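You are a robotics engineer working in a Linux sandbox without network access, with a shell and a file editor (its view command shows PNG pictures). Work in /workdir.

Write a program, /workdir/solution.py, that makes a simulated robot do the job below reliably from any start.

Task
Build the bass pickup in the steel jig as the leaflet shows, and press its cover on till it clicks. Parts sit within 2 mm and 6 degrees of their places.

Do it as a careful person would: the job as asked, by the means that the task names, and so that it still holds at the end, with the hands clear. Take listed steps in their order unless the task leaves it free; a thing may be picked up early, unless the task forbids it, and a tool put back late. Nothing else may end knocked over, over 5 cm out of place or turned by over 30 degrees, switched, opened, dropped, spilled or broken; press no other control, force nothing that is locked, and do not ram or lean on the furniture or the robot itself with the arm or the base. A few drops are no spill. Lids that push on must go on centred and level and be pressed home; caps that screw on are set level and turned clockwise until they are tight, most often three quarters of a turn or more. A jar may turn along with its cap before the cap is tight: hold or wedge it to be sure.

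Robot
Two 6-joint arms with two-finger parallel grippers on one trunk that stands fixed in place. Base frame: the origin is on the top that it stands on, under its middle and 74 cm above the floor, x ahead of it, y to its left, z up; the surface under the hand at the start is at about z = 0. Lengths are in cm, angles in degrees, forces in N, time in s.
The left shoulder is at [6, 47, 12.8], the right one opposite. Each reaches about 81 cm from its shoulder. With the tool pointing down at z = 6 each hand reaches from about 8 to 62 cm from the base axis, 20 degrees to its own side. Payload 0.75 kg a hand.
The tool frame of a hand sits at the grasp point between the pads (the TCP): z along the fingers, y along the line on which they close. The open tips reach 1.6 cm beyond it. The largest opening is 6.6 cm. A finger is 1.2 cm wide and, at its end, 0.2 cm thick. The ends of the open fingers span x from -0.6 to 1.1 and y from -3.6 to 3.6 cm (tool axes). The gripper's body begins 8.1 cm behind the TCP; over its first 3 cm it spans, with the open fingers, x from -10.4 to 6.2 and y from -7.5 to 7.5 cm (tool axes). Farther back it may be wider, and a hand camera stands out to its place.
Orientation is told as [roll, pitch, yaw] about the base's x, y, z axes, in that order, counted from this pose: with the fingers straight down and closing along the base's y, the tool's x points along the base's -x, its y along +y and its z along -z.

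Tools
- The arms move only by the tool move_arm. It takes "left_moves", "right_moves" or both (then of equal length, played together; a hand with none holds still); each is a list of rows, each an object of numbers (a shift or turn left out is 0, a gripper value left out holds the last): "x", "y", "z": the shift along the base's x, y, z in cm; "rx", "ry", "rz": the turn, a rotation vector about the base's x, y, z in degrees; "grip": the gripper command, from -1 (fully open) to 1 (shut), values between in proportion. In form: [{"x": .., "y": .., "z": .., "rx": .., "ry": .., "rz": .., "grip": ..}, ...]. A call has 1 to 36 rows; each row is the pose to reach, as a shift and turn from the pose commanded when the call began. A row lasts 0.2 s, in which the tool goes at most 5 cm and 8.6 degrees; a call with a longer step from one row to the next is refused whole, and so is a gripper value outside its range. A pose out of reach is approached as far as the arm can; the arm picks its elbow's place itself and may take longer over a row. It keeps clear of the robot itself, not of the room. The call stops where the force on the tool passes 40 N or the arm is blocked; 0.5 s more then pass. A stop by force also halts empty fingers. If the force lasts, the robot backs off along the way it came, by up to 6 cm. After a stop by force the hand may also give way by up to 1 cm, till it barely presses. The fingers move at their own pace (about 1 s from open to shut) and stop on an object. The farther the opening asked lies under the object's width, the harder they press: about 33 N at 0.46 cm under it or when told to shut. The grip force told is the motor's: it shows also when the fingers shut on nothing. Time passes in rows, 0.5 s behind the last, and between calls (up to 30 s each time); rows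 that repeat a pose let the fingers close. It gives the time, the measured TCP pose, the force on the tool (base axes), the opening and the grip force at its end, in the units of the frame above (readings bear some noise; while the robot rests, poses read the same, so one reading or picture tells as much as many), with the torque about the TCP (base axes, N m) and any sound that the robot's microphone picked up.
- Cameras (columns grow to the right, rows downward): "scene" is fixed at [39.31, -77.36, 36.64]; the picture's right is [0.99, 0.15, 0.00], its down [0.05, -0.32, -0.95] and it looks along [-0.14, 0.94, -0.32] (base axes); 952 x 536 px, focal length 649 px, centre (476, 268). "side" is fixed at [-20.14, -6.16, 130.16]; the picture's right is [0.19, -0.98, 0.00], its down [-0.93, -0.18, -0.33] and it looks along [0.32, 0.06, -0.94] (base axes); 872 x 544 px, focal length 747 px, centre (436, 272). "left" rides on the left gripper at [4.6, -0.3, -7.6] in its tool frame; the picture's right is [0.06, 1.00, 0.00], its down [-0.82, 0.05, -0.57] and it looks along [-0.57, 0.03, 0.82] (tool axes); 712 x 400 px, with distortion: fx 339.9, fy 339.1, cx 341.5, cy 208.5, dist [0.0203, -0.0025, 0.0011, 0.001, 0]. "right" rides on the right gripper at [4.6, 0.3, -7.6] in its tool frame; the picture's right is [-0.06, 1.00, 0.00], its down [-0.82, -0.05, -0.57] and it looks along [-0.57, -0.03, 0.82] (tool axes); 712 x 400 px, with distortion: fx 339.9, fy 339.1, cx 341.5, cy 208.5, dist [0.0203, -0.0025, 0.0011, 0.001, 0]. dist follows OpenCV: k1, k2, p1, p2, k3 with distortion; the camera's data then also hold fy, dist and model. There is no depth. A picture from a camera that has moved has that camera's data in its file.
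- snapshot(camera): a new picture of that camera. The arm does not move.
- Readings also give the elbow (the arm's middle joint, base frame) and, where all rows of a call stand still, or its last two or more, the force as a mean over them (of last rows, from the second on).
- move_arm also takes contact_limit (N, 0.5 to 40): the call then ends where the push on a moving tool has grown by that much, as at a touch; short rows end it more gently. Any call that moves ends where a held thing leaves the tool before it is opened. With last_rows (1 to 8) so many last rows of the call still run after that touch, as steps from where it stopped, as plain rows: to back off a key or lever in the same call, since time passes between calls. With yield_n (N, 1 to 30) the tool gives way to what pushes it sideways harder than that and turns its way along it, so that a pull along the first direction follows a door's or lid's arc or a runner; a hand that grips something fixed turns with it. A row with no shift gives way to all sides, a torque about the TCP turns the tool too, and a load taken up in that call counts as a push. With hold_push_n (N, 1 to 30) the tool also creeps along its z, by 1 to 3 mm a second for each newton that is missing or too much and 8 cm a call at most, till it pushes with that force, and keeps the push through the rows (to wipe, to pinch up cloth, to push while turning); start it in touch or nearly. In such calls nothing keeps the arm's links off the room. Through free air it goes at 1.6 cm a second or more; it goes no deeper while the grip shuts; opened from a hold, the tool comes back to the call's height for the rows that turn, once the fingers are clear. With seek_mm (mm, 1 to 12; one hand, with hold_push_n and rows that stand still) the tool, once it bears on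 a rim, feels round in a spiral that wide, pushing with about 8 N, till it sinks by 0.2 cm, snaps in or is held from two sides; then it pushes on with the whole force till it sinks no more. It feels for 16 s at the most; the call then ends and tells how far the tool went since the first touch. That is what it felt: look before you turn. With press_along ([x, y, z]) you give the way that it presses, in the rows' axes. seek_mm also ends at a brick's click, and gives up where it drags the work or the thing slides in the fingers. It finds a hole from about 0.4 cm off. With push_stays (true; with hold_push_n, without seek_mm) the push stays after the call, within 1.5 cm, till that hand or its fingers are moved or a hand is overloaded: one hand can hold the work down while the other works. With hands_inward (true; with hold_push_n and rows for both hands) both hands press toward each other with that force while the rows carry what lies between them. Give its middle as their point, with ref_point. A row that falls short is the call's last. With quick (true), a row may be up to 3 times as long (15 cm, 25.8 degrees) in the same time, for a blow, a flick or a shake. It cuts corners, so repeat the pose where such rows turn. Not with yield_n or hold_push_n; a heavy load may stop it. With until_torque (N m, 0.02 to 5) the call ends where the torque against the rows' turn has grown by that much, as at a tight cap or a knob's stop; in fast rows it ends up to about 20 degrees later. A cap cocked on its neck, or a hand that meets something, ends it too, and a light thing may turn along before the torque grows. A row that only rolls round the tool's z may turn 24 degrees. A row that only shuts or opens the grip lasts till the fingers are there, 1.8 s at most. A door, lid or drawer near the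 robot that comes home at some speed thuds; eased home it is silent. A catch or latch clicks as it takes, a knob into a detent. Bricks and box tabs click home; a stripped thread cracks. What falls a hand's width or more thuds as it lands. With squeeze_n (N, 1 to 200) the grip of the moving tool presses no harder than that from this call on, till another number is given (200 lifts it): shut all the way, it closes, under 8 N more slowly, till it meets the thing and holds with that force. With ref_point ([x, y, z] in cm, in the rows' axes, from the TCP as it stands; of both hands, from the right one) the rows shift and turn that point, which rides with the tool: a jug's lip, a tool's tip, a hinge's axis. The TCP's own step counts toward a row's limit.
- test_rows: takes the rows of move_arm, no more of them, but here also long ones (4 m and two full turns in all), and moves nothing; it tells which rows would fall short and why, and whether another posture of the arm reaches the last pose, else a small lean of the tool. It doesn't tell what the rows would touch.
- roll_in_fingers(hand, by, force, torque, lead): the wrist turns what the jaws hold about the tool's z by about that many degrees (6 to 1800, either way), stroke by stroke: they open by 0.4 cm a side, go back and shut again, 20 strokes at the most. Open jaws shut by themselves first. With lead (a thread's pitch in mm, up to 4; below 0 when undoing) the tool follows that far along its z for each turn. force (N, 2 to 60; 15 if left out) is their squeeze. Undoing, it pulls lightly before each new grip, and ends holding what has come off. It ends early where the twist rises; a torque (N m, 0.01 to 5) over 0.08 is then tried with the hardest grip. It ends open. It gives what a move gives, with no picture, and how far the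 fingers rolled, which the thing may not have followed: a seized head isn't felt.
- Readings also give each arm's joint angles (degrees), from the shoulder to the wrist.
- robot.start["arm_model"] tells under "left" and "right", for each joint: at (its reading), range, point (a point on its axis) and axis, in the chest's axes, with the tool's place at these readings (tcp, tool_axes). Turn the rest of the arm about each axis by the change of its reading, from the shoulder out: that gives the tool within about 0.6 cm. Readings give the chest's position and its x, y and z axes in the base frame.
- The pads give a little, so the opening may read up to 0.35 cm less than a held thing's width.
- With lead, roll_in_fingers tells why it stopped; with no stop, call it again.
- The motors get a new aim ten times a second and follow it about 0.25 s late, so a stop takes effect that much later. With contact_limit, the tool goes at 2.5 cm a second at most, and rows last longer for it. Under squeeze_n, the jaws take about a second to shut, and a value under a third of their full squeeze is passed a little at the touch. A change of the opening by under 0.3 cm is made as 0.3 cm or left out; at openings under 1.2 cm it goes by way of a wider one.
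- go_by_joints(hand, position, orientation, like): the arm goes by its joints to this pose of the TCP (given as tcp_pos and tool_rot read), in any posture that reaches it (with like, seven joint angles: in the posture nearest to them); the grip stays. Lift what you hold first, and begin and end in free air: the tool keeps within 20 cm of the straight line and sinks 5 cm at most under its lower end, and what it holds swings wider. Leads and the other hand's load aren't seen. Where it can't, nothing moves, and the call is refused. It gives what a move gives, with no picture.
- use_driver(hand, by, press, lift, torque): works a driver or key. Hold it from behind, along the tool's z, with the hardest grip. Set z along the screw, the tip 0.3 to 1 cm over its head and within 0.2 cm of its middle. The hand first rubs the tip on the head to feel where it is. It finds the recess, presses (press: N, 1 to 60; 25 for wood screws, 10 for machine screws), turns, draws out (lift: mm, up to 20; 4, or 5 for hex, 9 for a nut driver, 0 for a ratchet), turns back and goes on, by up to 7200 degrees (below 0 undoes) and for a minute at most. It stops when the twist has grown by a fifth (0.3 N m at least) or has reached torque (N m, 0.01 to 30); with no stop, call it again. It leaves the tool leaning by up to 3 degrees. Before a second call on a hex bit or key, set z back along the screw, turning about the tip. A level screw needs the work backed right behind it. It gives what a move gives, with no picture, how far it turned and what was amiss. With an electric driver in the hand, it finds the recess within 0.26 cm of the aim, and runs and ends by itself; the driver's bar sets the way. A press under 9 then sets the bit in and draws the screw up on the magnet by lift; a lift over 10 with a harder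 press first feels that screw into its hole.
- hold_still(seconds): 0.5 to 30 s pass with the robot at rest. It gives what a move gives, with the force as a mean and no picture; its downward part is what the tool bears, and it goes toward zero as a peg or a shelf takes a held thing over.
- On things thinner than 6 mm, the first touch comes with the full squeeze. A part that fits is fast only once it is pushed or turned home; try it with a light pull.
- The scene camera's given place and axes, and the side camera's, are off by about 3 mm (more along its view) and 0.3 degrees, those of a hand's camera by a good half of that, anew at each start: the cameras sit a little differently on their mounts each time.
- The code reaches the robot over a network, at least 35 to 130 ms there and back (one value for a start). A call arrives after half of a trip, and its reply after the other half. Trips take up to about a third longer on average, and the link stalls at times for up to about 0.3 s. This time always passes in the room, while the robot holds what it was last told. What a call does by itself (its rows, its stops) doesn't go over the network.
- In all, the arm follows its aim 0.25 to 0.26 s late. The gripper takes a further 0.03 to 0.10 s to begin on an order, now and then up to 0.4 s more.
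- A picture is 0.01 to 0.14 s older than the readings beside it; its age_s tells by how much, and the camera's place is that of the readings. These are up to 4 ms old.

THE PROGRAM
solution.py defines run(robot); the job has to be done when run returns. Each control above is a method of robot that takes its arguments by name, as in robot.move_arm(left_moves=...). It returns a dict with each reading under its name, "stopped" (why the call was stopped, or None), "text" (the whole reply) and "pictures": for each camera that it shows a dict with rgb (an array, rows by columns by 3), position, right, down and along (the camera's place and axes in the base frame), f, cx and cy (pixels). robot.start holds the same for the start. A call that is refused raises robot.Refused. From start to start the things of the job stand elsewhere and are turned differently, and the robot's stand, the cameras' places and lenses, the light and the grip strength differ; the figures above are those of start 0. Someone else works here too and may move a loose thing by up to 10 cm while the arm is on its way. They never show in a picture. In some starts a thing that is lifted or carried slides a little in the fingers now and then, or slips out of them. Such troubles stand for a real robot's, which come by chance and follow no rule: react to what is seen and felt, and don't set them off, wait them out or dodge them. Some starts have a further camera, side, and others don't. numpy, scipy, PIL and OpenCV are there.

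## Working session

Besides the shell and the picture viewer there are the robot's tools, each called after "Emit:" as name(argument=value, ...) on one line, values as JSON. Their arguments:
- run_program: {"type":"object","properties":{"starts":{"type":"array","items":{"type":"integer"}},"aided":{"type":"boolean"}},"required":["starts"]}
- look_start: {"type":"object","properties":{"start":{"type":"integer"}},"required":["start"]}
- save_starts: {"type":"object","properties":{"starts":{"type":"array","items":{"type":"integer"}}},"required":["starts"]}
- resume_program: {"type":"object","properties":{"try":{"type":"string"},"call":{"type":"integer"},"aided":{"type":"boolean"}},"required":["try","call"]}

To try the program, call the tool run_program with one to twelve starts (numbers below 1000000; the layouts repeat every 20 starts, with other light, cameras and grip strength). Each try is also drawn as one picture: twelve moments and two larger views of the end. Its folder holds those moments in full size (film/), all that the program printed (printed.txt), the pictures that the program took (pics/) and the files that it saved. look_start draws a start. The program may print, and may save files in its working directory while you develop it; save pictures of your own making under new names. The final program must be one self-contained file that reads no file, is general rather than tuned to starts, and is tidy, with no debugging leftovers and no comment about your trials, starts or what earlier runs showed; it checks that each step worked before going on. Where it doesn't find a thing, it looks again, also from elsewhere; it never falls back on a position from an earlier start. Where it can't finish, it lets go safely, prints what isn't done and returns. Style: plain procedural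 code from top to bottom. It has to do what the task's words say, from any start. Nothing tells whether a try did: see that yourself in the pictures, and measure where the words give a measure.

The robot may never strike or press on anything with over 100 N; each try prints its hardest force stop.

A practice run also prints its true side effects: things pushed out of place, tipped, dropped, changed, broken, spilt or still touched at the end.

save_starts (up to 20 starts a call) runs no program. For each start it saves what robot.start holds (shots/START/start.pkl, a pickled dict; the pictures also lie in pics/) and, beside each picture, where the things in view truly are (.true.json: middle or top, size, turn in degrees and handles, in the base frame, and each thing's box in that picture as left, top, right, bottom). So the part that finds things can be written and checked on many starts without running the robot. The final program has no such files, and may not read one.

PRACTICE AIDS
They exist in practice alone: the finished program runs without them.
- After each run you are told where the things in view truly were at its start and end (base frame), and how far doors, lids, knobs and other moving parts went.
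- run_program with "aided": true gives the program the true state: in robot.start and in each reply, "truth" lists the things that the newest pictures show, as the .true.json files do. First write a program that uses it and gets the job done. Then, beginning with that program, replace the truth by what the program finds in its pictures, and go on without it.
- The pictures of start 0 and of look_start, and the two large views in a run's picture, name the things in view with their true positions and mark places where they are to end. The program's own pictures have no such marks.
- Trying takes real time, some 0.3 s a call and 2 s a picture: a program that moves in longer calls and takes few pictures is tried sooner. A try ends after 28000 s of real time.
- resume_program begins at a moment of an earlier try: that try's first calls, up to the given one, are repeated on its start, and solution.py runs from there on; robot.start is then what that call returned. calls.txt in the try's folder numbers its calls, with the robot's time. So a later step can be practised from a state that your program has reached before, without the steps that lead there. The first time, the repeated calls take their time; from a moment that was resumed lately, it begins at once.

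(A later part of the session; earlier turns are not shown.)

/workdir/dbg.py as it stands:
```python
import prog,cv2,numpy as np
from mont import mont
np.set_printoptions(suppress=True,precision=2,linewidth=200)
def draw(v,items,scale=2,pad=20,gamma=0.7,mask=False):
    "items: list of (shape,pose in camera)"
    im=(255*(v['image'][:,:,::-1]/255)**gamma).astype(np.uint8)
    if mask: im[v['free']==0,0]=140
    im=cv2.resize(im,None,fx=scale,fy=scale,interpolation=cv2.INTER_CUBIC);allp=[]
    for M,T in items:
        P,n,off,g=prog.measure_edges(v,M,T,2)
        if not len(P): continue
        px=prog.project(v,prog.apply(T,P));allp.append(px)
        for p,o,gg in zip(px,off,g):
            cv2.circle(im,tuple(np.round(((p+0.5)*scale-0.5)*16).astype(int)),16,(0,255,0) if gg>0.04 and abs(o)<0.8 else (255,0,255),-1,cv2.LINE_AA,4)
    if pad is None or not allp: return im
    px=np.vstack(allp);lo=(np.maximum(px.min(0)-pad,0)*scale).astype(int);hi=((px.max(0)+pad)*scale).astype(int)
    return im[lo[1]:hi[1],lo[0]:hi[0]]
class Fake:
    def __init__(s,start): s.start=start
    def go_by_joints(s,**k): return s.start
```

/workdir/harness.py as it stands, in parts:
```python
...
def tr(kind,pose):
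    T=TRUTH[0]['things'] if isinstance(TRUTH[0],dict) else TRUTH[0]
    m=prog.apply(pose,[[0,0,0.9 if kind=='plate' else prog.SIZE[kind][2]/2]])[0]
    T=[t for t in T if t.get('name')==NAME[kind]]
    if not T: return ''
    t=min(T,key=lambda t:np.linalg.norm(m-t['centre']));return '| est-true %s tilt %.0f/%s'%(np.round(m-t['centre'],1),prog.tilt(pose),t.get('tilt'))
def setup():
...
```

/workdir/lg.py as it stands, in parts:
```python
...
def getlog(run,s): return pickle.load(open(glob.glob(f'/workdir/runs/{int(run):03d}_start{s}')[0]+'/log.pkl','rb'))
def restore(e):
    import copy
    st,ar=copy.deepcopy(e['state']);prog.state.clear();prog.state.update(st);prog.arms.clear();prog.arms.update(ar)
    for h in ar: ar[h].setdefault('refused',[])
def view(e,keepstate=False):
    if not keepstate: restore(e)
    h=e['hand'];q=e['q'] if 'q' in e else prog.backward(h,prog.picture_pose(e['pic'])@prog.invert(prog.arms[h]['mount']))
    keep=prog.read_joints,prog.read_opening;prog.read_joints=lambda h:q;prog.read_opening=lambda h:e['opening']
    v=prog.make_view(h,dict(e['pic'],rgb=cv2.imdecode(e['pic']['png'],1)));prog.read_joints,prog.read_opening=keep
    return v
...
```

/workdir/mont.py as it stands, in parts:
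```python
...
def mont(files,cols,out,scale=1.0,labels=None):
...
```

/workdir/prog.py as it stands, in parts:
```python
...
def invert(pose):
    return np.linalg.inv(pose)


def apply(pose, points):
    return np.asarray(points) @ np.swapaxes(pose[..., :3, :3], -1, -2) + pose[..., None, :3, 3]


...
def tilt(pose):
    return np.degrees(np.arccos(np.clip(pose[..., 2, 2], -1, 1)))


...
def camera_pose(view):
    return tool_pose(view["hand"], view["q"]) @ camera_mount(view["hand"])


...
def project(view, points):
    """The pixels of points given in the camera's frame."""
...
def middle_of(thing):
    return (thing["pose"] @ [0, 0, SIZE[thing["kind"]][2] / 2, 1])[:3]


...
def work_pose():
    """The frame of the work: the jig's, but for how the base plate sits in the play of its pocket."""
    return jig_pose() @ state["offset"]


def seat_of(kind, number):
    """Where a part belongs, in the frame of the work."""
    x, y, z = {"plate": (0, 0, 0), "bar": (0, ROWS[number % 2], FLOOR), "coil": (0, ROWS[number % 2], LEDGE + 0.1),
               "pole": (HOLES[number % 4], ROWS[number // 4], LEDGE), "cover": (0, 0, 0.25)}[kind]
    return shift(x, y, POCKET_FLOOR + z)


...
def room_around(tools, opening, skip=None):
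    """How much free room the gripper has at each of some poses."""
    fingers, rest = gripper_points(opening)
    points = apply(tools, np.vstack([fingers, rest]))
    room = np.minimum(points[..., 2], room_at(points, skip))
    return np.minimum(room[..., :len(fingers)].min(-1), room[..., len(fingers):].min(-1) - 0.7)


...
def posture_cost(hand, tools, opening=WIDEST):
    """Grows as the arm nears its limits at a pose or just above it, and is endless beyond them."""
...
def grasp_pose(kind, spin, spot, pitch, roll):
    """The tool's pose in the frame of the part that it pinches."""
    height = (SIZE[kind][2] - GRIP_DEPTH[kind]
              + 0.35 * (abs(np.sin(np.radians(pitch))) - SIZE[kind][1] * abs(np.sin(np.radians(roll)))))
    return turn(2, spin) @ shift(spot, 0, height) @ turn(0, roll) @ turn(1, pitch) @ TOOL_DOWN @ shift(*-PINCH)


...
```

Emit:
run_program(starts=[0,1,3,5,7,9], aided=true)

```text
start 0: the program ran to its end; ended at 1364 s after 764 calls; force stops 0; side effects: bp magnet1 is still touched; picture: runs/042_start0/film.png
truly, at the start (base frame, cm): base plate middle [40.8, 23.5, 1.8], turned -90.0 degrees; ferrite bar middle [22.2, 23.5, 2.0], turned -90.0 degrees; wound coil middle [37.5, 13.8, 1.2], turned 6.0 degrees; ferrite bar middle [26.8, 23.5, 2.0], turned -90.0 degrees; wound coil middle [22.9, 32.6, 1.5], turned -70.0 degrees; pole piece middle [40.9, -21.9, 1.8], turned 163.0 degrees; pole piece middle [17.4, -20.8, 0.9], turned 127.0 degrees; pole piece middle [16.8, -24.7, 0.9], turned 5.0 degrees; pole piece middle [18.6, -32.4, 0.9], turned 89.0 degrees; pole piece middle [42.5, -15.5, 1.8], turned -98.0 degrees; pole piece middle [35.4, -20.3, 1.8], turned 56.0 degrees; pole piece middle [34.4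, -25.7, 1.8], turned -50.0 degrees; pole piece middle [34.0, -13.7, 1.8], turned -93.0 degrees; pickup cover middle [42.7, -8.5, 2.0], turned -91.0 degrees; pole board middle [32.8, -17.5, 0.7], turned -90.0 degrees; steel pickup jig middle [30.0, 3.0, 1.0], turned -90.0 degrees
truly, at the end (base frame, cm): base plate middle [30.1, 2.9, 2.6], turned -90.0 degrees; ferrite bar middle [28.9, 2.9, 2.4], turned -90.0 degrees; wound coil middle [37.5, 13.8, 1.1], turned 6.0 degrees; ferrite bar middle [28.8, 2.9, 3.4], turned -90.0 degrees; wound coil middle [22.9, 32.6, 1.5], turned -70.0 degrees; pole piece middle [40.9, -21.9, 1.8], turned 163.0 degrees; pole piece middle [17.4, -20.8, 0.9], turned 127.0 degrees; pole piece middle [16.8, -24.7, 0.9], turned 5.0 degrees; pole piece middle [18.6, -32.4, 0.9], turned 89.0 degrees; pole piece middle [42.5, -15.5, 1.8], turned -98.0 degrees; pole piece middle [35.4, -20.3, 1.8], turned 56.0 degrees; pole piece middle [34.4, -25.7, 1.8], turned -50.0 degrees; pole piece middle [34.0, -13.7, 1.8], turned -93.0 degrees; pickup cover middle [42.7, -8.5, 2.0], turned -91.0 degrees; steel pickup jig middle [30.0, 3.0, 1.0], turned -90.0 degrees; coil board middle [32.0, 23.5, 0.8], turned -90.0 degrees
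the left arm was stopped: stopped in row 8 (left hand): the held thing left the tool; the commanded pose is now the measured one
dropped the bar
neither hand can take the bar where it lies
the bar is held so that the fingers have no room
neither hand can take the bar where it lies
the bar does not go into its seat
neither hand can take the bar where it lies
the bar is held so that the fingers have no room
neither hand can take the bar where it lies
the bar is held so that the fingers have no room
neither hand can take the bar where it lies
the bar is held so that the fingers have no room
neither hand can take the bar where it lies
the bar is held so that the fingers have no room
neither hand can take the bar where it lies
the bar is held so that the fingers have no room
neither hand can take the bar where it lies
the bar is held so that the fingers have no room
neither hand can take the bar where it lies
the left arm cannot reach there
neither hand can take the bar where it lies
the bar is held so that the fingers have no room
neither hand can take the bar where it lies
the bar does not go into its seat
CAPPED 13
end t 1364.0 real 1162 built 1 calls 764 pics 254

start 1: the program ran to its end; ended at 936 s after 531 calls; force stops 0; side effects: none; picture: runs/042_start1/film.png
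truly, at the start (base frame, cm): base plate middle [35.4, 33.1, 1.8], turned 113.0 degrees; ferrite bar middle [17.9, 28.8, 2.0], turned -95.0 degrees; wound coil middle [26.7, 20.9, 1.6], turned 157.0 degrees; ferrite bar middle [22.5, 28.4, 2.0], turned -95.0 degrees; wound coil middle [23.3, 36.8, 1.6], turned -26.0 degrees; pole piece middle [19.9, -8.0, 1.8], turned -95.0 degrees; pole piece middle [11.1, -21.6, 0.9], turned 111.0 degrees; pole piece middle [19.6, -24.3, 0.9], turned -69.0 degrees; pole piece middle [19.4, -10.5, 1.8], turned -78.0 degrees; pole piece middle [27.4, -19.3, 1.8], turned 25.0 degrees; pole piece middle [26.8, -7.2, 1.8], turned 146.0 degrees; pole piece middle [21.8, -20.4, 1.8], turned 143.0 degrees; pole piece middle [36.0, -4.6, 1.8], turned -51.0 degrees; pickup cover middle [38.5, -20.1, 1.9], turned -34.0 degrees; leaflet middle [52.6, 12.9, 13.3], turned -90.0 degrees; coil board middle [27.7, 28.0, 0.8], turned -95.0 degrees
truly, at the end (base frame, cm): base plate middle [25.0, 8.0, 2.6], turned -90.0 degrees; ferrite bar middle [13.7, 8.0, 0.4], turned 1.0 degrees; wound coil middle [26.7, 20.9, 1.6], turned 157.0 degrees; ferrite bar middle [23.9, 8.0, 2.4], turned -90.0 degrees; wound coil middle [23.3, 36.8, 1.6], turned -26.0 degrees; pole piece middle [19.9, -8.0, 1.8], turned -95.0 degrees; pole piece middle [11.1, -21.6, 0.9], turned 111.0 degrees; pole piece middle [19.6, -24.3, 0.9], turned -69.0 degrees; pole piece middle [19.4, -10.5, 1.8], turned -78.0 degrees; pole piece middle [27.4, -19.3, 1.8], turned 25.0 degrees; pole piece middle [26.8, -7.2, 1.8], turned 146.0 degrees; pole piece middle [21.8, -20.4, 1.8], turned 143.0 degrees; pole piece middle [36.0, -4.6, 1.8], turned -51.0 degrees; pickup cover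 middle [38.5, -20.1, 1.9], turned -34.0 degrees; coil board middle [27.7, 28.0, 0.8], turned -95.0 degrees; pole board middle [27.0, -12.5, 0.7], turned -90.0 degrees
dropped the plate
dropped the bar
the bar does not go into its seat
the bar is held so that the fingers have no room
the bar does not go into its seat
the bar is held so that the fingers have no room
the bar is held so that the fingers have no room
the bar is held so that the fingers have no room
the bar is held so that the fingers have no room
the bar is not where it was
neither hand can take the bar where it lies
neither hand can take the bar where it lies
neither hand can take the bar where it lies
Not done: bar 2, coil 1, coil 2, pressing the cover home.
end t 935.6 real 781 built 2 calls 531 pics 171

start 3: the program ran to its end; ended at 410 s after 207 calls; force stops 0; side effects: none; picture: runs/042_start3/film.png
truly, at the start (base frame, cm): base plate middle [32.5, 32.3, 1.7], turned 58.0 degrees; ferrite bar middle [12.2, 23.5, 2.0], turned -90.0 degrees; wound coil middle [20.2, 23.5, 1.6], turned -90.0 degrees; ferrite bar middle [16.8, 23.5, 2.0], turned -90.0 degrees; wound coil middle [25.0, 23.5, 1.6], turned -90.0 degrees; pole piece middle [25.9, -10.9, 1.8], turned 54.0 degrees; pole piece middle [3.4, -21.8, 0.9], turned -176.0 degrees; pole piece middle [8.8, -18.9, 0.9], turned -172.0 degrees; pole piece middle [2.3, -28.8, 0.9], turned 8.0 degrees; pole piece middle [22.3, -24.7, 1.8], turned -62.0 degrees; pole piece middle [27.9, -7.2, 0.5], turned -1.0 degrees; pole piece middle [11.6, -9.5, 1.8], turned 22.0 degrees; pole piece middle [27.2, -25.1, 1.8], turned -106.0 degrees; pickup cover middle [33.6, -25.6, 1.8], turned 89.0 degrees; leaflet middle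 [47.5, 3.0, 13.3], turned -90.0 degrees; pole board middle [23.2, -16.6, 0.7], turned -91.0 degrees
truly, at the end (base frame, cm): base plate middle [20.4, 3.2, 2.9], turned 89.0 degrees; ferrite bar middle [12.2, 23.5, 2.0], turned -90.0 degrees; wound coil middle [20.2, 23.5, 1.6], turned -90.0 degrees; ferrite bar middle [16.8, 23.5, 2.0], turned -90.0 degrees; wound coil middle [25.0, 23.5, 1.6], turned -90.0 degrees; pole piece middle [25.9, -10.9, 1.8], turned 54.0 degrees; pole piece middle [3.4, -21.8, 0.9], turned -176.0 degrees; pole piece middle [8.8, -18.9, 0.9], turned -172.0 degrees; pole piece middle [2.3, -28.8, 0.9], turned 8.0 degrees; pole piece middle [22.3, -24.7, 1.8], turned -62.0 degrees; pole piece middle [27.9, -7.2, 0.5], turned -1.0 degrees; pole piece middle [11.6, -9.5, 1.8], turned 22.0 degrees; pole piece middle [27.2, -25.1, 1.8], turned -106.0 degrees; pickup cover middle [33.6, -25.6, 1.8], turned 89.0 degrees; coil board middle [22.0, 23.5, 0.8], turned -90.0 degrees; pole board middle [23.2, -16.6, 0.7], turned -91.0 degrees
dropped the plate
neither hand can take the plate where it lies
neither hand can take the plate where it lies
neither hand can take the plate where it lies
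neither hand can take the plate where it lies
Not done: plate 1, bar 1, bar 2, coil 1, coil 2, pressing the cover home.
end t 409.7 real 336 built 0 calls 207 pics 87

start 5: the program ran to its end; ended at 1465 s after 897 calls; force stops 0; side effects: bp magnet0 is still touched; bp magnet1 is still touched; picture: runs/042_start5/film.png
truly, at the start (base frame, cm): base plate middle [43.4, 25.0, 1.8], turned 34.0 degrees; ferrite bar middle [22.2, 18.5, 2.0], turned -90.0 degrees; wound coil middle [26.3, 11.1, 1.6], turned 150.0 degrees; ferrite bar middle [26.8, 18.5, 2.0], turned -90.0 degrees; wound coil middle [38.1, 13.3, 1.6], turned 95.0 degrees; pole piece middle [25.8, -31.7, 0.9], turned -94.0 degrees; pole piece middle [24.3, -29.0, 1.8], turned 68.0 degrees; pole piece middle [16.2, -30.3, 0.9], turned -176.0 degrees; pole piece middle [23.6, -35.3, 0.9], turned -5.0 degrees; pole piece middle [26.3, -13.0, 0.9], turned -123.0 degrees; pole piece middle [32.8, -17.7, 1.8], turned 81.0 degrees; pole piece middle [33.5, -14.8, 1.8], turned 43.0 degrees; pole piece middle [31.4, -21.7, 1.8], turned -137.0 degrees; pickup cover middle [41.0, -27.8, 2.1], turned 0.0 degrees; steel pickup jig middle [30.0, -2.0, 1.0], turned -90.0 degrees; coil board middle [32.0, 18.5, 0.8], turned -90.0 degrees
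truly, at the end (base frame, cm): base plate middle [30.1, -2.1, 2.6], turned 90.0 degrees; ferrite bar middle [28.9, -2.1, 2.4], turned -90.0 degrees; wound coil middle [26.3, 11.1, 1.6], turned 150.0 degrees; ferrite bar middle [28.9, -1.8, 3.2], turned -90.0 degrees; wound coil middle [38.1, 13.3, 1.6], turned 95.0 degrees; pole piece middle [25.8, -31.7, 0.9], turned -94.0 degrees; pole piece middle [24.3, -29.0, 1.8], turned 68.0 degrees; pole piece middle [16.2, -30.3, 0.9], turned -176.0 degrees; pole piece middle [23.6, -35.3, 0.9], turned -5.0 degrees; pole piece middle [26.3, -13.0, 0.9], turned -123.0 degrees; pole piece middle [32.8, -17.7, 1.8], turned 81.0 degrees; pole piece middle [33.5, -14.8, 1.8], turned 43.0 degrees; pole piece middle [31.4, -21.7, 1.8], turned -137.0 degrees; pickup cover middle [41.0, -27.8, 2.1], turned 0.0 degrees; steel pickup jig middle [30.0, -2.0, 1.0], turned -90.0 degrees; coil board middle [32.0, 18.5, 0.8], turned -90.0 degrees
dropped the plate
dropped the bar
neither hand can take the bar where it lies
the bar does not go into its seat
neither hand can take the bar where it lies
the bar does not go into its seat
neither hand can take the bar where it lies
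the bar is held so that the fingers have no room
neither hand can take the bar where it lies
the bar is held so that the fingers have no room
neither hand can take the bar where it lies
the bar is held so that the fingers have no room
neither hand can take the bar where it lies
the left arm cannot reach there
neither hand can take the bar where it lies
the bar does not go into its seat
neither hand can take the bar where it lies
the left arm cannot reach there
neither hand can take the bar where it lies
the bar does not go into its seat
neither hand can take the bar where it lies
the bar is held so that the fingers have no room
neither hand can take the bar where it lies
the bar is held so that the fingers have no room
CAPPED 13
end t 1465.3 real 1276 built 1 calls 897 pics 304

start 7: the program ran to its end; ended at 642 s after 329 calls; force stops 0; side effects: none; picture: runs/042_start7/film.png
truly, at the start (base frame, cm): base plate middle [42.5, 21.0, 1.8], turned 104.0 degrees; ferrite bar middle [22.2, 28.5, 2.0], turned -90.0 degrees; wound coil middle [30.2, 28.5, 1.6], turned -90.0 degrees; ferrite bar middle [26.8, 28.5, 2.0], turned -90.0 degrees; wound coil middle [40.7, 36.0, 1.6], turned 39.0 degrees; pole piece middle [28.5, -16.6, 1.8], turned -160.0 degrees; pole piece middle [18.7, -17.8, 0.5], turned -96.0 degrees; pole piece middle [25.7, -11.0, 1.8], turned -103.0 degrees; pole piece middle [14.9, -17.4, 0.9], turned 43.0 degrees; pole piece middle [33.6, -17.2, 1.8], turned -112.0 degrees; pole piece middle [20.3, -8.1, 1.8], turned 19.0 degrees; pole piece middle [37.6, -21.9, 0.5], turned 179.0 degrees; pole piece middle [26.9, -19.7, 1.8], turned -82.0 degrees; pickup cover middle [35.7, -8.7, 2.1], turned -143.0 degrees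; steel pickup jig middle [30.0, 8.0, 1.0], turned -90.0 degrees; coil board middle [32.0, 28.5, 0.8], turned -90.0 degrees
truly, at the end (base frame, cm): base plate middle [30.0, 8.0, 2.6], turned -90.0 degrees; ferrite bar middle [29.6, 9.8, 3.4], turned -104.0 degrees; wound coil middle [30.2, 28.5, 1.6], turned -90.0 degrees; ferrite bar middle [28.8, 8.2, 2.6], turned -90.0 degrees; wound coil middle [40.7, 36.0, 1.6], turned 39.0 degrees; pole piece middle [28.5, -16.6, 1.8], turned -160.0 degrees; pole piece middle [18.7, -17.8, 0.5], turned -96.0 degrees; pole piece middle [25.7, -11.0, 1.8], turned -103.0 degrees; pole piece middle [14.9, -17.4, 0.9], turned 43.0 degrees; pole piece middle [33.6, -17.2, 1.8], turned -112.0 degrees; pole piece middle [20.3, -8.1, 1.8], turned 19.0 degrees; pole piece middle [37.6, -21.9, 0.5], turned 179.0 degrees; pole piece middle [26.9, -19.7, 1.8], turned -82.0 degrees; pickup cover middle [35.7, -8.7, 2.1], turned -143.0 degrees; coil board middle [32.0, 28.5, 0.8], turned -90.0 degrees; pole board middle [32.4, -12.2, 0.7], turned -92.0 degrees
dropped the plate
dropped the bar
dropped the bar
the bar is not where it was
the bar is not where it was
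Not done: bar 1, coil 1, coil 2, pressing the cover home.
end t 641.9 real 503 built 2 calls 329 pics 130

start 9: the program ran to its end; ended at 668 s after 342 calls; force stops 0; side effects: none; picture: runs/042_start9/film.png
truly, at the start (base frame, cm): base plate middle [32.2, 25.3, 1.8], turned -4.0 degrees; ferrite bar middle [17.2, 18.5, 2.0], turned -90.0 degrees; wound coil middle [21.3, 28.0, 1.1], turned 0.0 degrees; ferrite bar middle [21.8, 18.5, 2.0], turned -90.0 degrees; wound coil middle [18.2, 11.0, 1.6], turned 25.0 degrees; pole piece middle [28.0, -12.9, 0.9], turned 77.0 degrees; pole piece middle [11.3, -20.7, 0.9], turned -59.0 degrees; pole piece middle [10.6, -25.1, 0.9], turned -22.0 degrees; pole piece middle [20.0, -35.1, 0.9], turned 32.0 degrees; pole piece middle [40.3, -14.2, 0.9], turned -160.0 degrees; pole piece middle [29.5, -29.7, 1.8], turned 11.0 degrees; pole piece middle [25.6, -30.2, 1.8], turned -87.0 degrees; pole piece middle [38.6, -28.5, 1.8], turned 141.0 degrees; pickup cover middle [29.9, -20.4, 2.1], turned -70.0 degrees; pole board middle [27.0, -22.5, 0.7], turned -90.0 degrees; leaflet middle [52.5, -2.0, 13.3], turned -90.0 degrees
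truly, at the end (base frame, cm): base plate middle [25.0, -2.0, 2.6], turned 90.0 degrees; ferrite bar middle [21.4, 3.1, 2.4], turned -174.0 degrees; wound coil middle [26.2, -2.0, 3.5], turned -90.0 degrees; ferrite bar middle [23.9, -1.9, 2.4], turned 89.0 degrees; wound coil middle [23.9, -1.9, 3.5], turned 90.0 degrees; pole piece middle [28.0, -12.9, 0.9], turned 77.0 degrees; pole piece middle [11.3, -20.7, 0.9], turned -59.0 degrees; pole piece middle [10.6, -25.1, 0.9], turned -22.0 degrees; pole piece middle [20.0, -35.1, 0.9], turned 32.0 degrees; pole piece middle [40.3, -14.2, 0.9], turned -160.0 degrees; pole piece middle [29.5, -29.7, 1.8], turned 11.0 degrees; pole piece middle [25.6, -30.2, 1.8], turned -87.0 degrees; pole piece middle [38.6, -28.5, 1.8], turned 141.0 degrees; pickup cover middle [29.9, -20.4, 2.1], turned -70.0 degrees; pole board middle [27.0, -22.5, 0.7], turned -90.0 degrees; coil board middle [27.0, 18.5, 0.8], turned -90.0 degrees
dropped the plate
dropped the bar
dropped the bar
the bar is not where it was
the bar is held so that the fingers have no room
dropped the coil
dropped the coil
Not done: pressing the cover home.
end t 668.3 real 528 built 5 calls 342 pics 108
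```

```bash
cd /workdir; for s in 0 1 3 5 7 9; do echo "== $s"; grep "INJECT\|over jig\|reviewed\|seated\|TROUBLE\|REPLY" runs/042_start$s/log.txt | sed 's/off \[[^]]*\]//; s/  */ /g; s/est-true/e-t/; s/array//g' | cut -c1-165 | head -${N:-17}; done
```

```text
== 0
 174 #84 v31 REPLY move_arm stopped in row 8 (left hand): the held thing left the tool; the commanded pose is now the measured one None
 179 #86 v31 TROUBLE in send the left arm was stopped: stopped in row 8 (left hand): the held thing left the tool; the commanded pose is now the measured one
 230 #115 v40 seated plate mm [-0.2 -0.4 0.1] deg [-0. -0.2 -0.1] sh 1.00/76 | e-t [-0.2 0.1 0.1] tilt 0/0
 260 #129 v42 INJECTED bar back 0.7
 260 #129 v42 TROUBLE in insert dropped the bar
 270 #134 v43 seated bar mm [-0.8 0.5 1. ] deg [ 4.5 -0.7 -0.5] sh 0.86/306 | e-t [-0.3 -0.6 -0.3] tilt 5/8
 270 #134 v43 seated bar mm [-0.7 0.7 -0. ] deg [-0. -0. -0.2] sh 0.83/307 | e-t [ 2. -0.6 -0.4] tilt 0/8
 273 #136 v44 seated bar mm [ 5.9 -0.9 -0.4] deg [-3.6 -0.6 -0.7] sh 1.00/65 | e-t [-0.2 0.1 -0.4] tilt 4/8
 273 #136 v44 seated bar mm [4.1 0.9 1.5] deg [-2.4 -0. -0.1] sh 0.92/65 | e-t [ 1.9 -0.1 -0.2] tilt 2/8
 273 #136 v44 reviewed bar []
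 280 #140 v46 over jig bar [(([28.67, 3.55, 2.2 ]), 89, np.float32(0.87), '| e-t [-0.2 -0.1 -0.6] tilt 4/8')]
 290 #144 v48 TROUBLE in plan_grasp neither hand can take the bar where it lies
 434 #238 v83 TROUBLE in release_height the bar is held so that the fingers have no room
 445 #242 v83 TROUBLE in plan_grasp neither hand can take the bar where it lies
 565 #324 v114 TROUBLE in insert the bar does not go into its seat
 576 #328 v114 TROUBLE in plan_grasp neither hand can take the bar where it lies
 626 #357 v123 TROUBLE in release_height the bar is held so that the fingers have no room
== 1
 165 #76 v25 INJECTED plate back 5.0
 165 #76 v25 TROUBLE in insert dropped the plate
 174 #80 v26 seated plate None sh 1.00/69 | e-t [-7.3 -3.1 1.8] tilt 0/0
 174 #80 v26 reviewed plate []
 179 #84 v28 over jig plate []
 227 #110 v37 seated plate mm [0.2 0.3 0.2] deg [ 0. -0.2 -0. ] sh 0.99/75 | e-t [ 0.1 -0. 0.1] tilt 0/0
 265 #126 v39 INJECTED bar back 0.7
 265 #126 v39 TROUBLE in insert dropped the bar
 275 #131 v40 seated bar mm [-0.9 -0.5 0.2] deg [ 2.5 -0.9 -2.3] sh 1.00/50 | e-t [ 0.1 -0.6 -0.4] tilt 3/8
 275 #131 v40 seated bar mm [-0.7 0.6 -0.7] deg [-2.6 0.8 -0. ] sh 0.80/312 | e-t [ 2.3 -0.6 -0.5] tilt 3/8
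 278 #133 v41 seated bar mm [0.5 1.1 1.9] deg [-3.3 0.2 0.1] sh 0.83/304 | e-t [ 2.3 -0.5 -0.2] tilt 3/8
 278 #133 v41 reviewed bar []
 409 #224 v76 TROUBLE in insert the bar does not go into its seat
 454 #247 v82 TROUBLE in release_height the bar is held so that the fingers have no room
 587 #341 v115 TROUBLE in insert the bar does not go into its seat
 639 #366 v120 TROUBLE in release_height the bar is held so that the fingers have no room
 690 #393 v126 TROUBLE in release_height the bar is held so that the fingers have no room
== 3
 161 #76 v25 INJECTED plate back 0.4
 161 #76 v25 TROUBLE in insert dropped the plate
 171 #81 v26 seated plate mm [ 2.2 -3.9 3.4] deg [ 0.8 -0.7 -0.5] sh 1.00/69 | e-t [-0.4 -0.1 0.1] tilt 1/0
 171 #81 v26 reviewed plate []
 176 #85 v28 over jig plate [(([19.96, 3.12, 2.7 ]), 89, np.float32(0.89), '| e-t [-0.4 -0.1 0.2] tilt 0/0')]
 184 #89 v30 TROUBLE in plan_grasp neither hand can take the plate where it lies
 266 #132 v51 TROUBLE in plan_grasp neither hand can take the plate where it lies
 326 #162 v65 TROUBLE in plan_grasp neither hand can take the plate where it lies
 406 #206 v86 TROUBLE in plan_grasp neither hand can take the plate where it lies
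== 5
 183 #87 v31 INJECTED plate back 2.2
 183 #87 v31 TROUBLE in insert dropped the plate
 194 #92 v32 seated plate None sh 0.81/71 | e-t [-1.2 -2.1 -0.2] tilt 0/0
 194 #92 v32 reviewed plate []
 201 #96 v34 over jig plate [(([32.18, -0.72, 2.61]), 85, np.float32(0.8), '| e-t [ 0.5 -0.4 0.1] tilt 0/0')]
 245 #119 v42 seated plate mm [0.2 0.1 0. ] deg [-0. 0.5 0.1] sh 0.95/236 | e-t [ 0.5 -0.4 0.1] tilt 0/0
 275 #132 v44 INJECTED bar back 1.3
 275 #132 v44 TROUBLE in insert dropped the bar
 285 #137 v45 seated bar mm [ 5.4 8.9 -3.8] deg [ 0.7 0.1 -0. ] sh 0.89/293 | e-t [-0.5 -0.6 -0.8] tilt 1/8
 285 #137 v45 seated bar mm [-0.7 -2.5 -1.1] deg [ 0.6 1.5 -1.3] sh 0.81/294 | e-t [ 3. -1.3 -0.5] tilt 2/8
 285 #137 v45 reviewed bar []
 293 #141 v47 over jig bar [(([29.38, -1.64, 2.24]), 87, np.float32(0.87), '| e-t [ 0.5 -0.4 -0.6] tilt 4/8')]
 304 #145 v49 TROUBLE in plan_grasp neither hand can take the bar where it lies
 438 #238 v85 TROUBLE in insert the bar does not go into its seat
 449 #242 v85 TROUBLE in plan_grasp neither hand can take the bar where it lies
 558 #324 v116 TROUBLE in insert the bar does not go into its seat
 573 #330 v116 TROUBLE in plan_grasp neither hand can take the bar where it lies
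== 7
 177 #87 v31 INJECTED plate back 8.0
 177 #87 v31 TROUBLE in insert dropped the plate
 187 #92 v32 seated plate None sh 1.00/69 | e-t [-7.5 -5.4 1.8] tilt 0/0
 187 #92 v32 reviewed plate []
 192 #96 v34 over jig plate []
 241 #121 v42 seated plate mm [0.4 0.2 0. ] deg [-0. -0.2 -0. ] sh 1.00/80 | e-t [-0.6 0. 0.1] tilt 0/0
 264 #132 v44 INJECTED bar back 0.2
 264 #132 v44 TROUBLE in insert dropped the bar
 274 #137 v45 seated bar mm [2. 0.8 2.4] deg [ 5.8 -1.9 0. ] sh 1.00/65 | e-t [-0.6 0. 0.1] tilt 6/4
 274 #137 v45 seated bar mm [-0.3 0.4 -1.6] deg [-1.8 0.6 -0.1] sh 0.81/308 | e-t [ 1.7 -0.2 -0.3] tilt 2/4
 276 #139 v46 seated bar mm [ 0.3 0.4 -1.5] deg [-3. -0.5 0. ] sh 0.80/303 | e-t [ 1.7 -0.2 -0.3] tilt 3/4
 276 #139 v46 reviewed bar [1]
 311 #155 v50 INJECTED bar back 2.0
 311 #155 v50 TROUBLE in insert dropped the bar
 321 #160 v51 seated bar mm [1.9 0.8 2.7] deg [ 4.5 -1.7 0. ] sh 0.87/65 | e-t [-0.6 0. 0.1] tilt 5/4
 321 #160 v51 reviewed bar [1]
 350 #173 v56 TROUBLE in approach the bar is not where it was
== 9
 162 #75 v25 INJECTED plate back 5.4
 162 #75 v25 TROUBLE in insert dropped the plate
 174 #80 v26 seated plate None sh 0.83/69 | e-t [-3. -4.6 -0.2] tilt 0/0
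 174 #80 v26 reviewed plate []
 179 #84 v28 over jig plate [(([27.37, 2.92, 2.59]), 71, np.float32(0.86), '| e-t [-0.3 0.2 0.1] tilt 1/0')]
 228 #113 v38 seated plate mm [-0.1 -0.4 0.3] deg [-0.1 0.4 -0.1] sh 0.96/236 | e-t [-0.3 0.1 0.1] tilt 0/0
 257 #126 v40 INJECTED bar back 6.4
 257 #126 v40 TROUBLE in insert dropped the bar
 265 #130 v41 seated bar mm [-4.1 1. 3.4] deg [-1.2 -2. -0.1] sh 0.94/193 | e-t [-1. -8.3 0.9] tilt 2/33
 265 #130 v41 seated bar mm [-1.3 0.8 -0.1] deg [-0. 0. -0.] sh 0.96/313 | e-t [ 1.4 -8. 0.5] tilt 0/33
 268 #132 v42 seated bar mm [ 0.3 0.2 -1.7] deg [-3.5 -0.6 0.2] sh 0.93/183 | e-t [ 1.4 -7.9 0.3] tilt 4/33
 268 #132 v42 reviewed bar [1]
 307 #150 v46 INJECTED bar back 7.2
 307 #150 v46 TROUBLE in insert dropped the bar
 315 #154 v47 seated bar mm [-4.1 1. 3.5] deg [-0.9 -2.1 -0. ] sh 0.94/65 | e-t [ 2. -5.5 0.4] tilt 2/0
 315 #154 v47 reviewed bar [1]
 339 #166 v52 TROUBLE in approach the bar is not where it was
```

```bash
cd /workdir; cat > cr.py <<'E'
"cr.py SCALE HALF RUN:START:k[,k] ... crops round the jig"
from lg import *
P=prog
sc=float(sys.argv[1]);half=float(sys.argv[2]);ims=[];names=[]
for a in sys.argv[3:]:
    r,s,ks=a.split(':');L=getlog(r,s)
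    for k in map(int,ks.split(',')):
        v=view(L[k]);pts=P.project(v,P.apply(P.invert(P.camera_pose(v))@P.work_pose(),[[x*half,y*half*0.62,2.5] for x in(-1,1) for y in (-1,1)]))
        lo=np.maximum(pts.min(0),0).astype(int);hi=pts.max(0).astype(int)
        im=(255*(v['image'][lo[1]:hi[1],lo[0]:hi[0],::-1]/255)**0.7).astype(np.uint8)
        f=sc/max(im.shape[:2]);ims.append(cv2.resize(im,None,fx=f,fy=f,interpolation=cv2.INTER_CUBIC));names.append('%s/%d'%(s,k))
mont(ims,int(1600//sc),'tmp/v.png',1,names)
E
python3 cr.py 390 6 42:0:43,44,45 42:1:40,41 42:5:45,46 42:7:45,46 42:9:41,42 42:3:26
```

```text
(no output)
```

View /workdir/tmp/v.png

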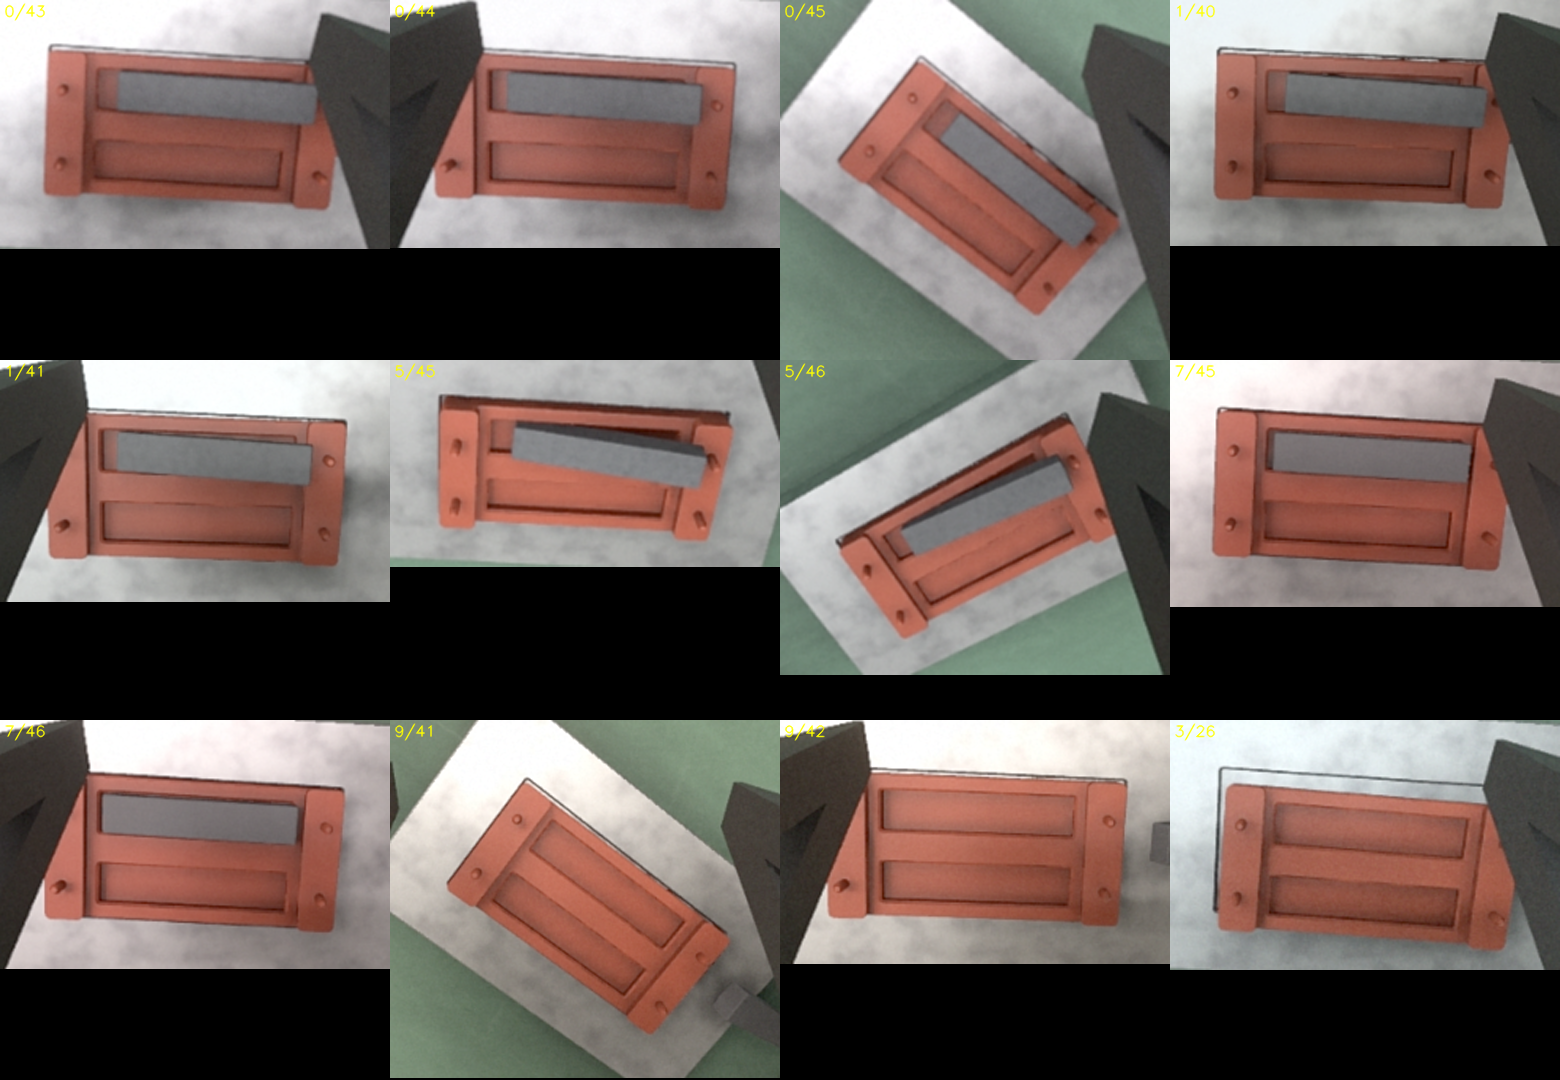

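```bash
cd /workdir; cat > t57.py <<'E'
from lg import *
P=prog;S=P.state
L=getlog(42,3);restore(L[31])
for t in S['things']: print(t['kind'],P.middle_of(t),'lean' in t, round(P.tilt(t['pose'])))
restore(L[29]);t=[t for t in S['things'] if 'lean' in t][0]
seat=P.work_pose()@P.seat_of('plate',0)
for hand in P.SIDE:
  for spin in (0,180):
    for spot in (-4,4):
        tools=t['pose']@P.grasp_pose('plate',spin,spot,np.arange(-32,33,8),0)
        print(hand,spin,spot,P.room_around(tools,5.2,t),P.posture_cost(hand,tools,5.7))
E
python3 t57.py; sed -n '/INJECTED/,$p' runs/042_start3/log.txt | cut -c1-420 | head -8
```

```text
cover [ 32.86 -25.9    1.99] False 7
coil [24.89 23.39  1.61] False 2
coil [20.06 23.41  1.69] False 1
bar [12.03 23.5   1.92] False 0
bar [16.66 23.47  1.98] False 0
pole [11.04 -9.5   1.84] False 0
pole [ 25.35 -11.07   1.83] False 0
lying pole [27.37 -7.44  0.53] False 0
pole [  1.59 -28.83   0.88] False 0
pole [  2.71 -21.76   0.88] False 0
pole [  8.2  -18.93   0.88] False 0
pole [ 21.57 -24.91   1.82] False 0
pole [ 26.5  -25.45   1.63] False 0
plate [19.96  3.12  2.7 ] True 0
left 0 -4 [0.7  0.72 0.74 0.76 0.77 0.75 0.74 0.72 0.7 ] [ inf 0.69 0.   0.   0.   0.   0.   0.   0.  ]
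left 0 4 [0.68 0.7  0.72 0.73 0.75 0.73 0.71 0.7  0.68] [0. 0. 0. 0. 0. 0. 0. 0. 0.]
left 180 -4 [0.68 0.7  0.71 0.73 0.75 0.73 0.72 0.7  0.68] [0. 0. 0. 0. 0. 0. 0. 0. 0.]
left 180 4 [0.7  0.72 0.74 0.75 0.77 0.76 0.74 0.72 0.7 ] [0.   0.   0.   0.   0.   0.   0.02 1.22  inf]
right 0 -4 [0.7  0.72 0.74 0.76 0.77 0.75 0.74 0.72 0.7 ] [0.   0.   0.   0.   0.   0.18 0.73 1.65  inf]
right 0 4 [0.68 0.7  0.72 0.73 0.75 0.73 0.71 0.7  0.68] [0.   0.   0.07 0.52 1.36  inf  inf  inf  inf]
right 180 -4 [0.68 0.7  0.71 0.73 0.75 0.73 0.72 0.7  0.68] [ inf  inf  inf  inf 1.47 0.56 0.03 0.   0.  ]
right 180 4 [0.7  0.72 0.74 0.75 0.77 0.76 0.74 0.72 0.7 ] [ inf 1.7  0.92 0.34 0.09 0.   0.   0.   0.  ]
 161 #76 v25 INJECTED plate back 0.4
 161 #76 v25 TROUBLE in insert dropped the plate
 171 #81 v26  seated plate mm [ 2.2 -3.9  3.4] deg [ 0.8 -0.7 -0.5] sh 1.00/69 | est-true [-0.4 -0.1  0.1] tilt 1/0
 171 #81 v26  reviewed plate []
 176 #85 v28  over jig plate [(array([19.96,  3.12,  2.7 ]), 89, np.float32(0.89), '| est-true [-0.4 -0.1  0.2] tilt 0/0')]
 184 #89 v30  looked about [19.93 -0.42  7.47] co[ 32.9 -25.9   2. ]0.94 co[24.9 23.4  1.6]0.91 co[20.1 23.4  1.7]0.89 ba[12.  23.5  1.9]0.81 ba[16.7 23.5  2. ]0.80 po[11.  -9.5  1.8]0.95 po[ 25.3 -11.1   1.8]0.94 ly[27.4 -7.4  0.5]0.93 po[  1.6 -28.8   0.9]0.89 po[  2.7 -21.8   0.9]0.90 po[  8.2 -18.9   0.9]0.91 po[ 21.6 -24.9   1.8]0.94 po[ 26.5 -25.4   1.6]0.94 pl[20.   3.1  2.7]0.89
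 184 #89 v30 PART plate 0
 184 #89 v30 TROUBLE in plan_grasp neither hand can take the plate where it lies
```

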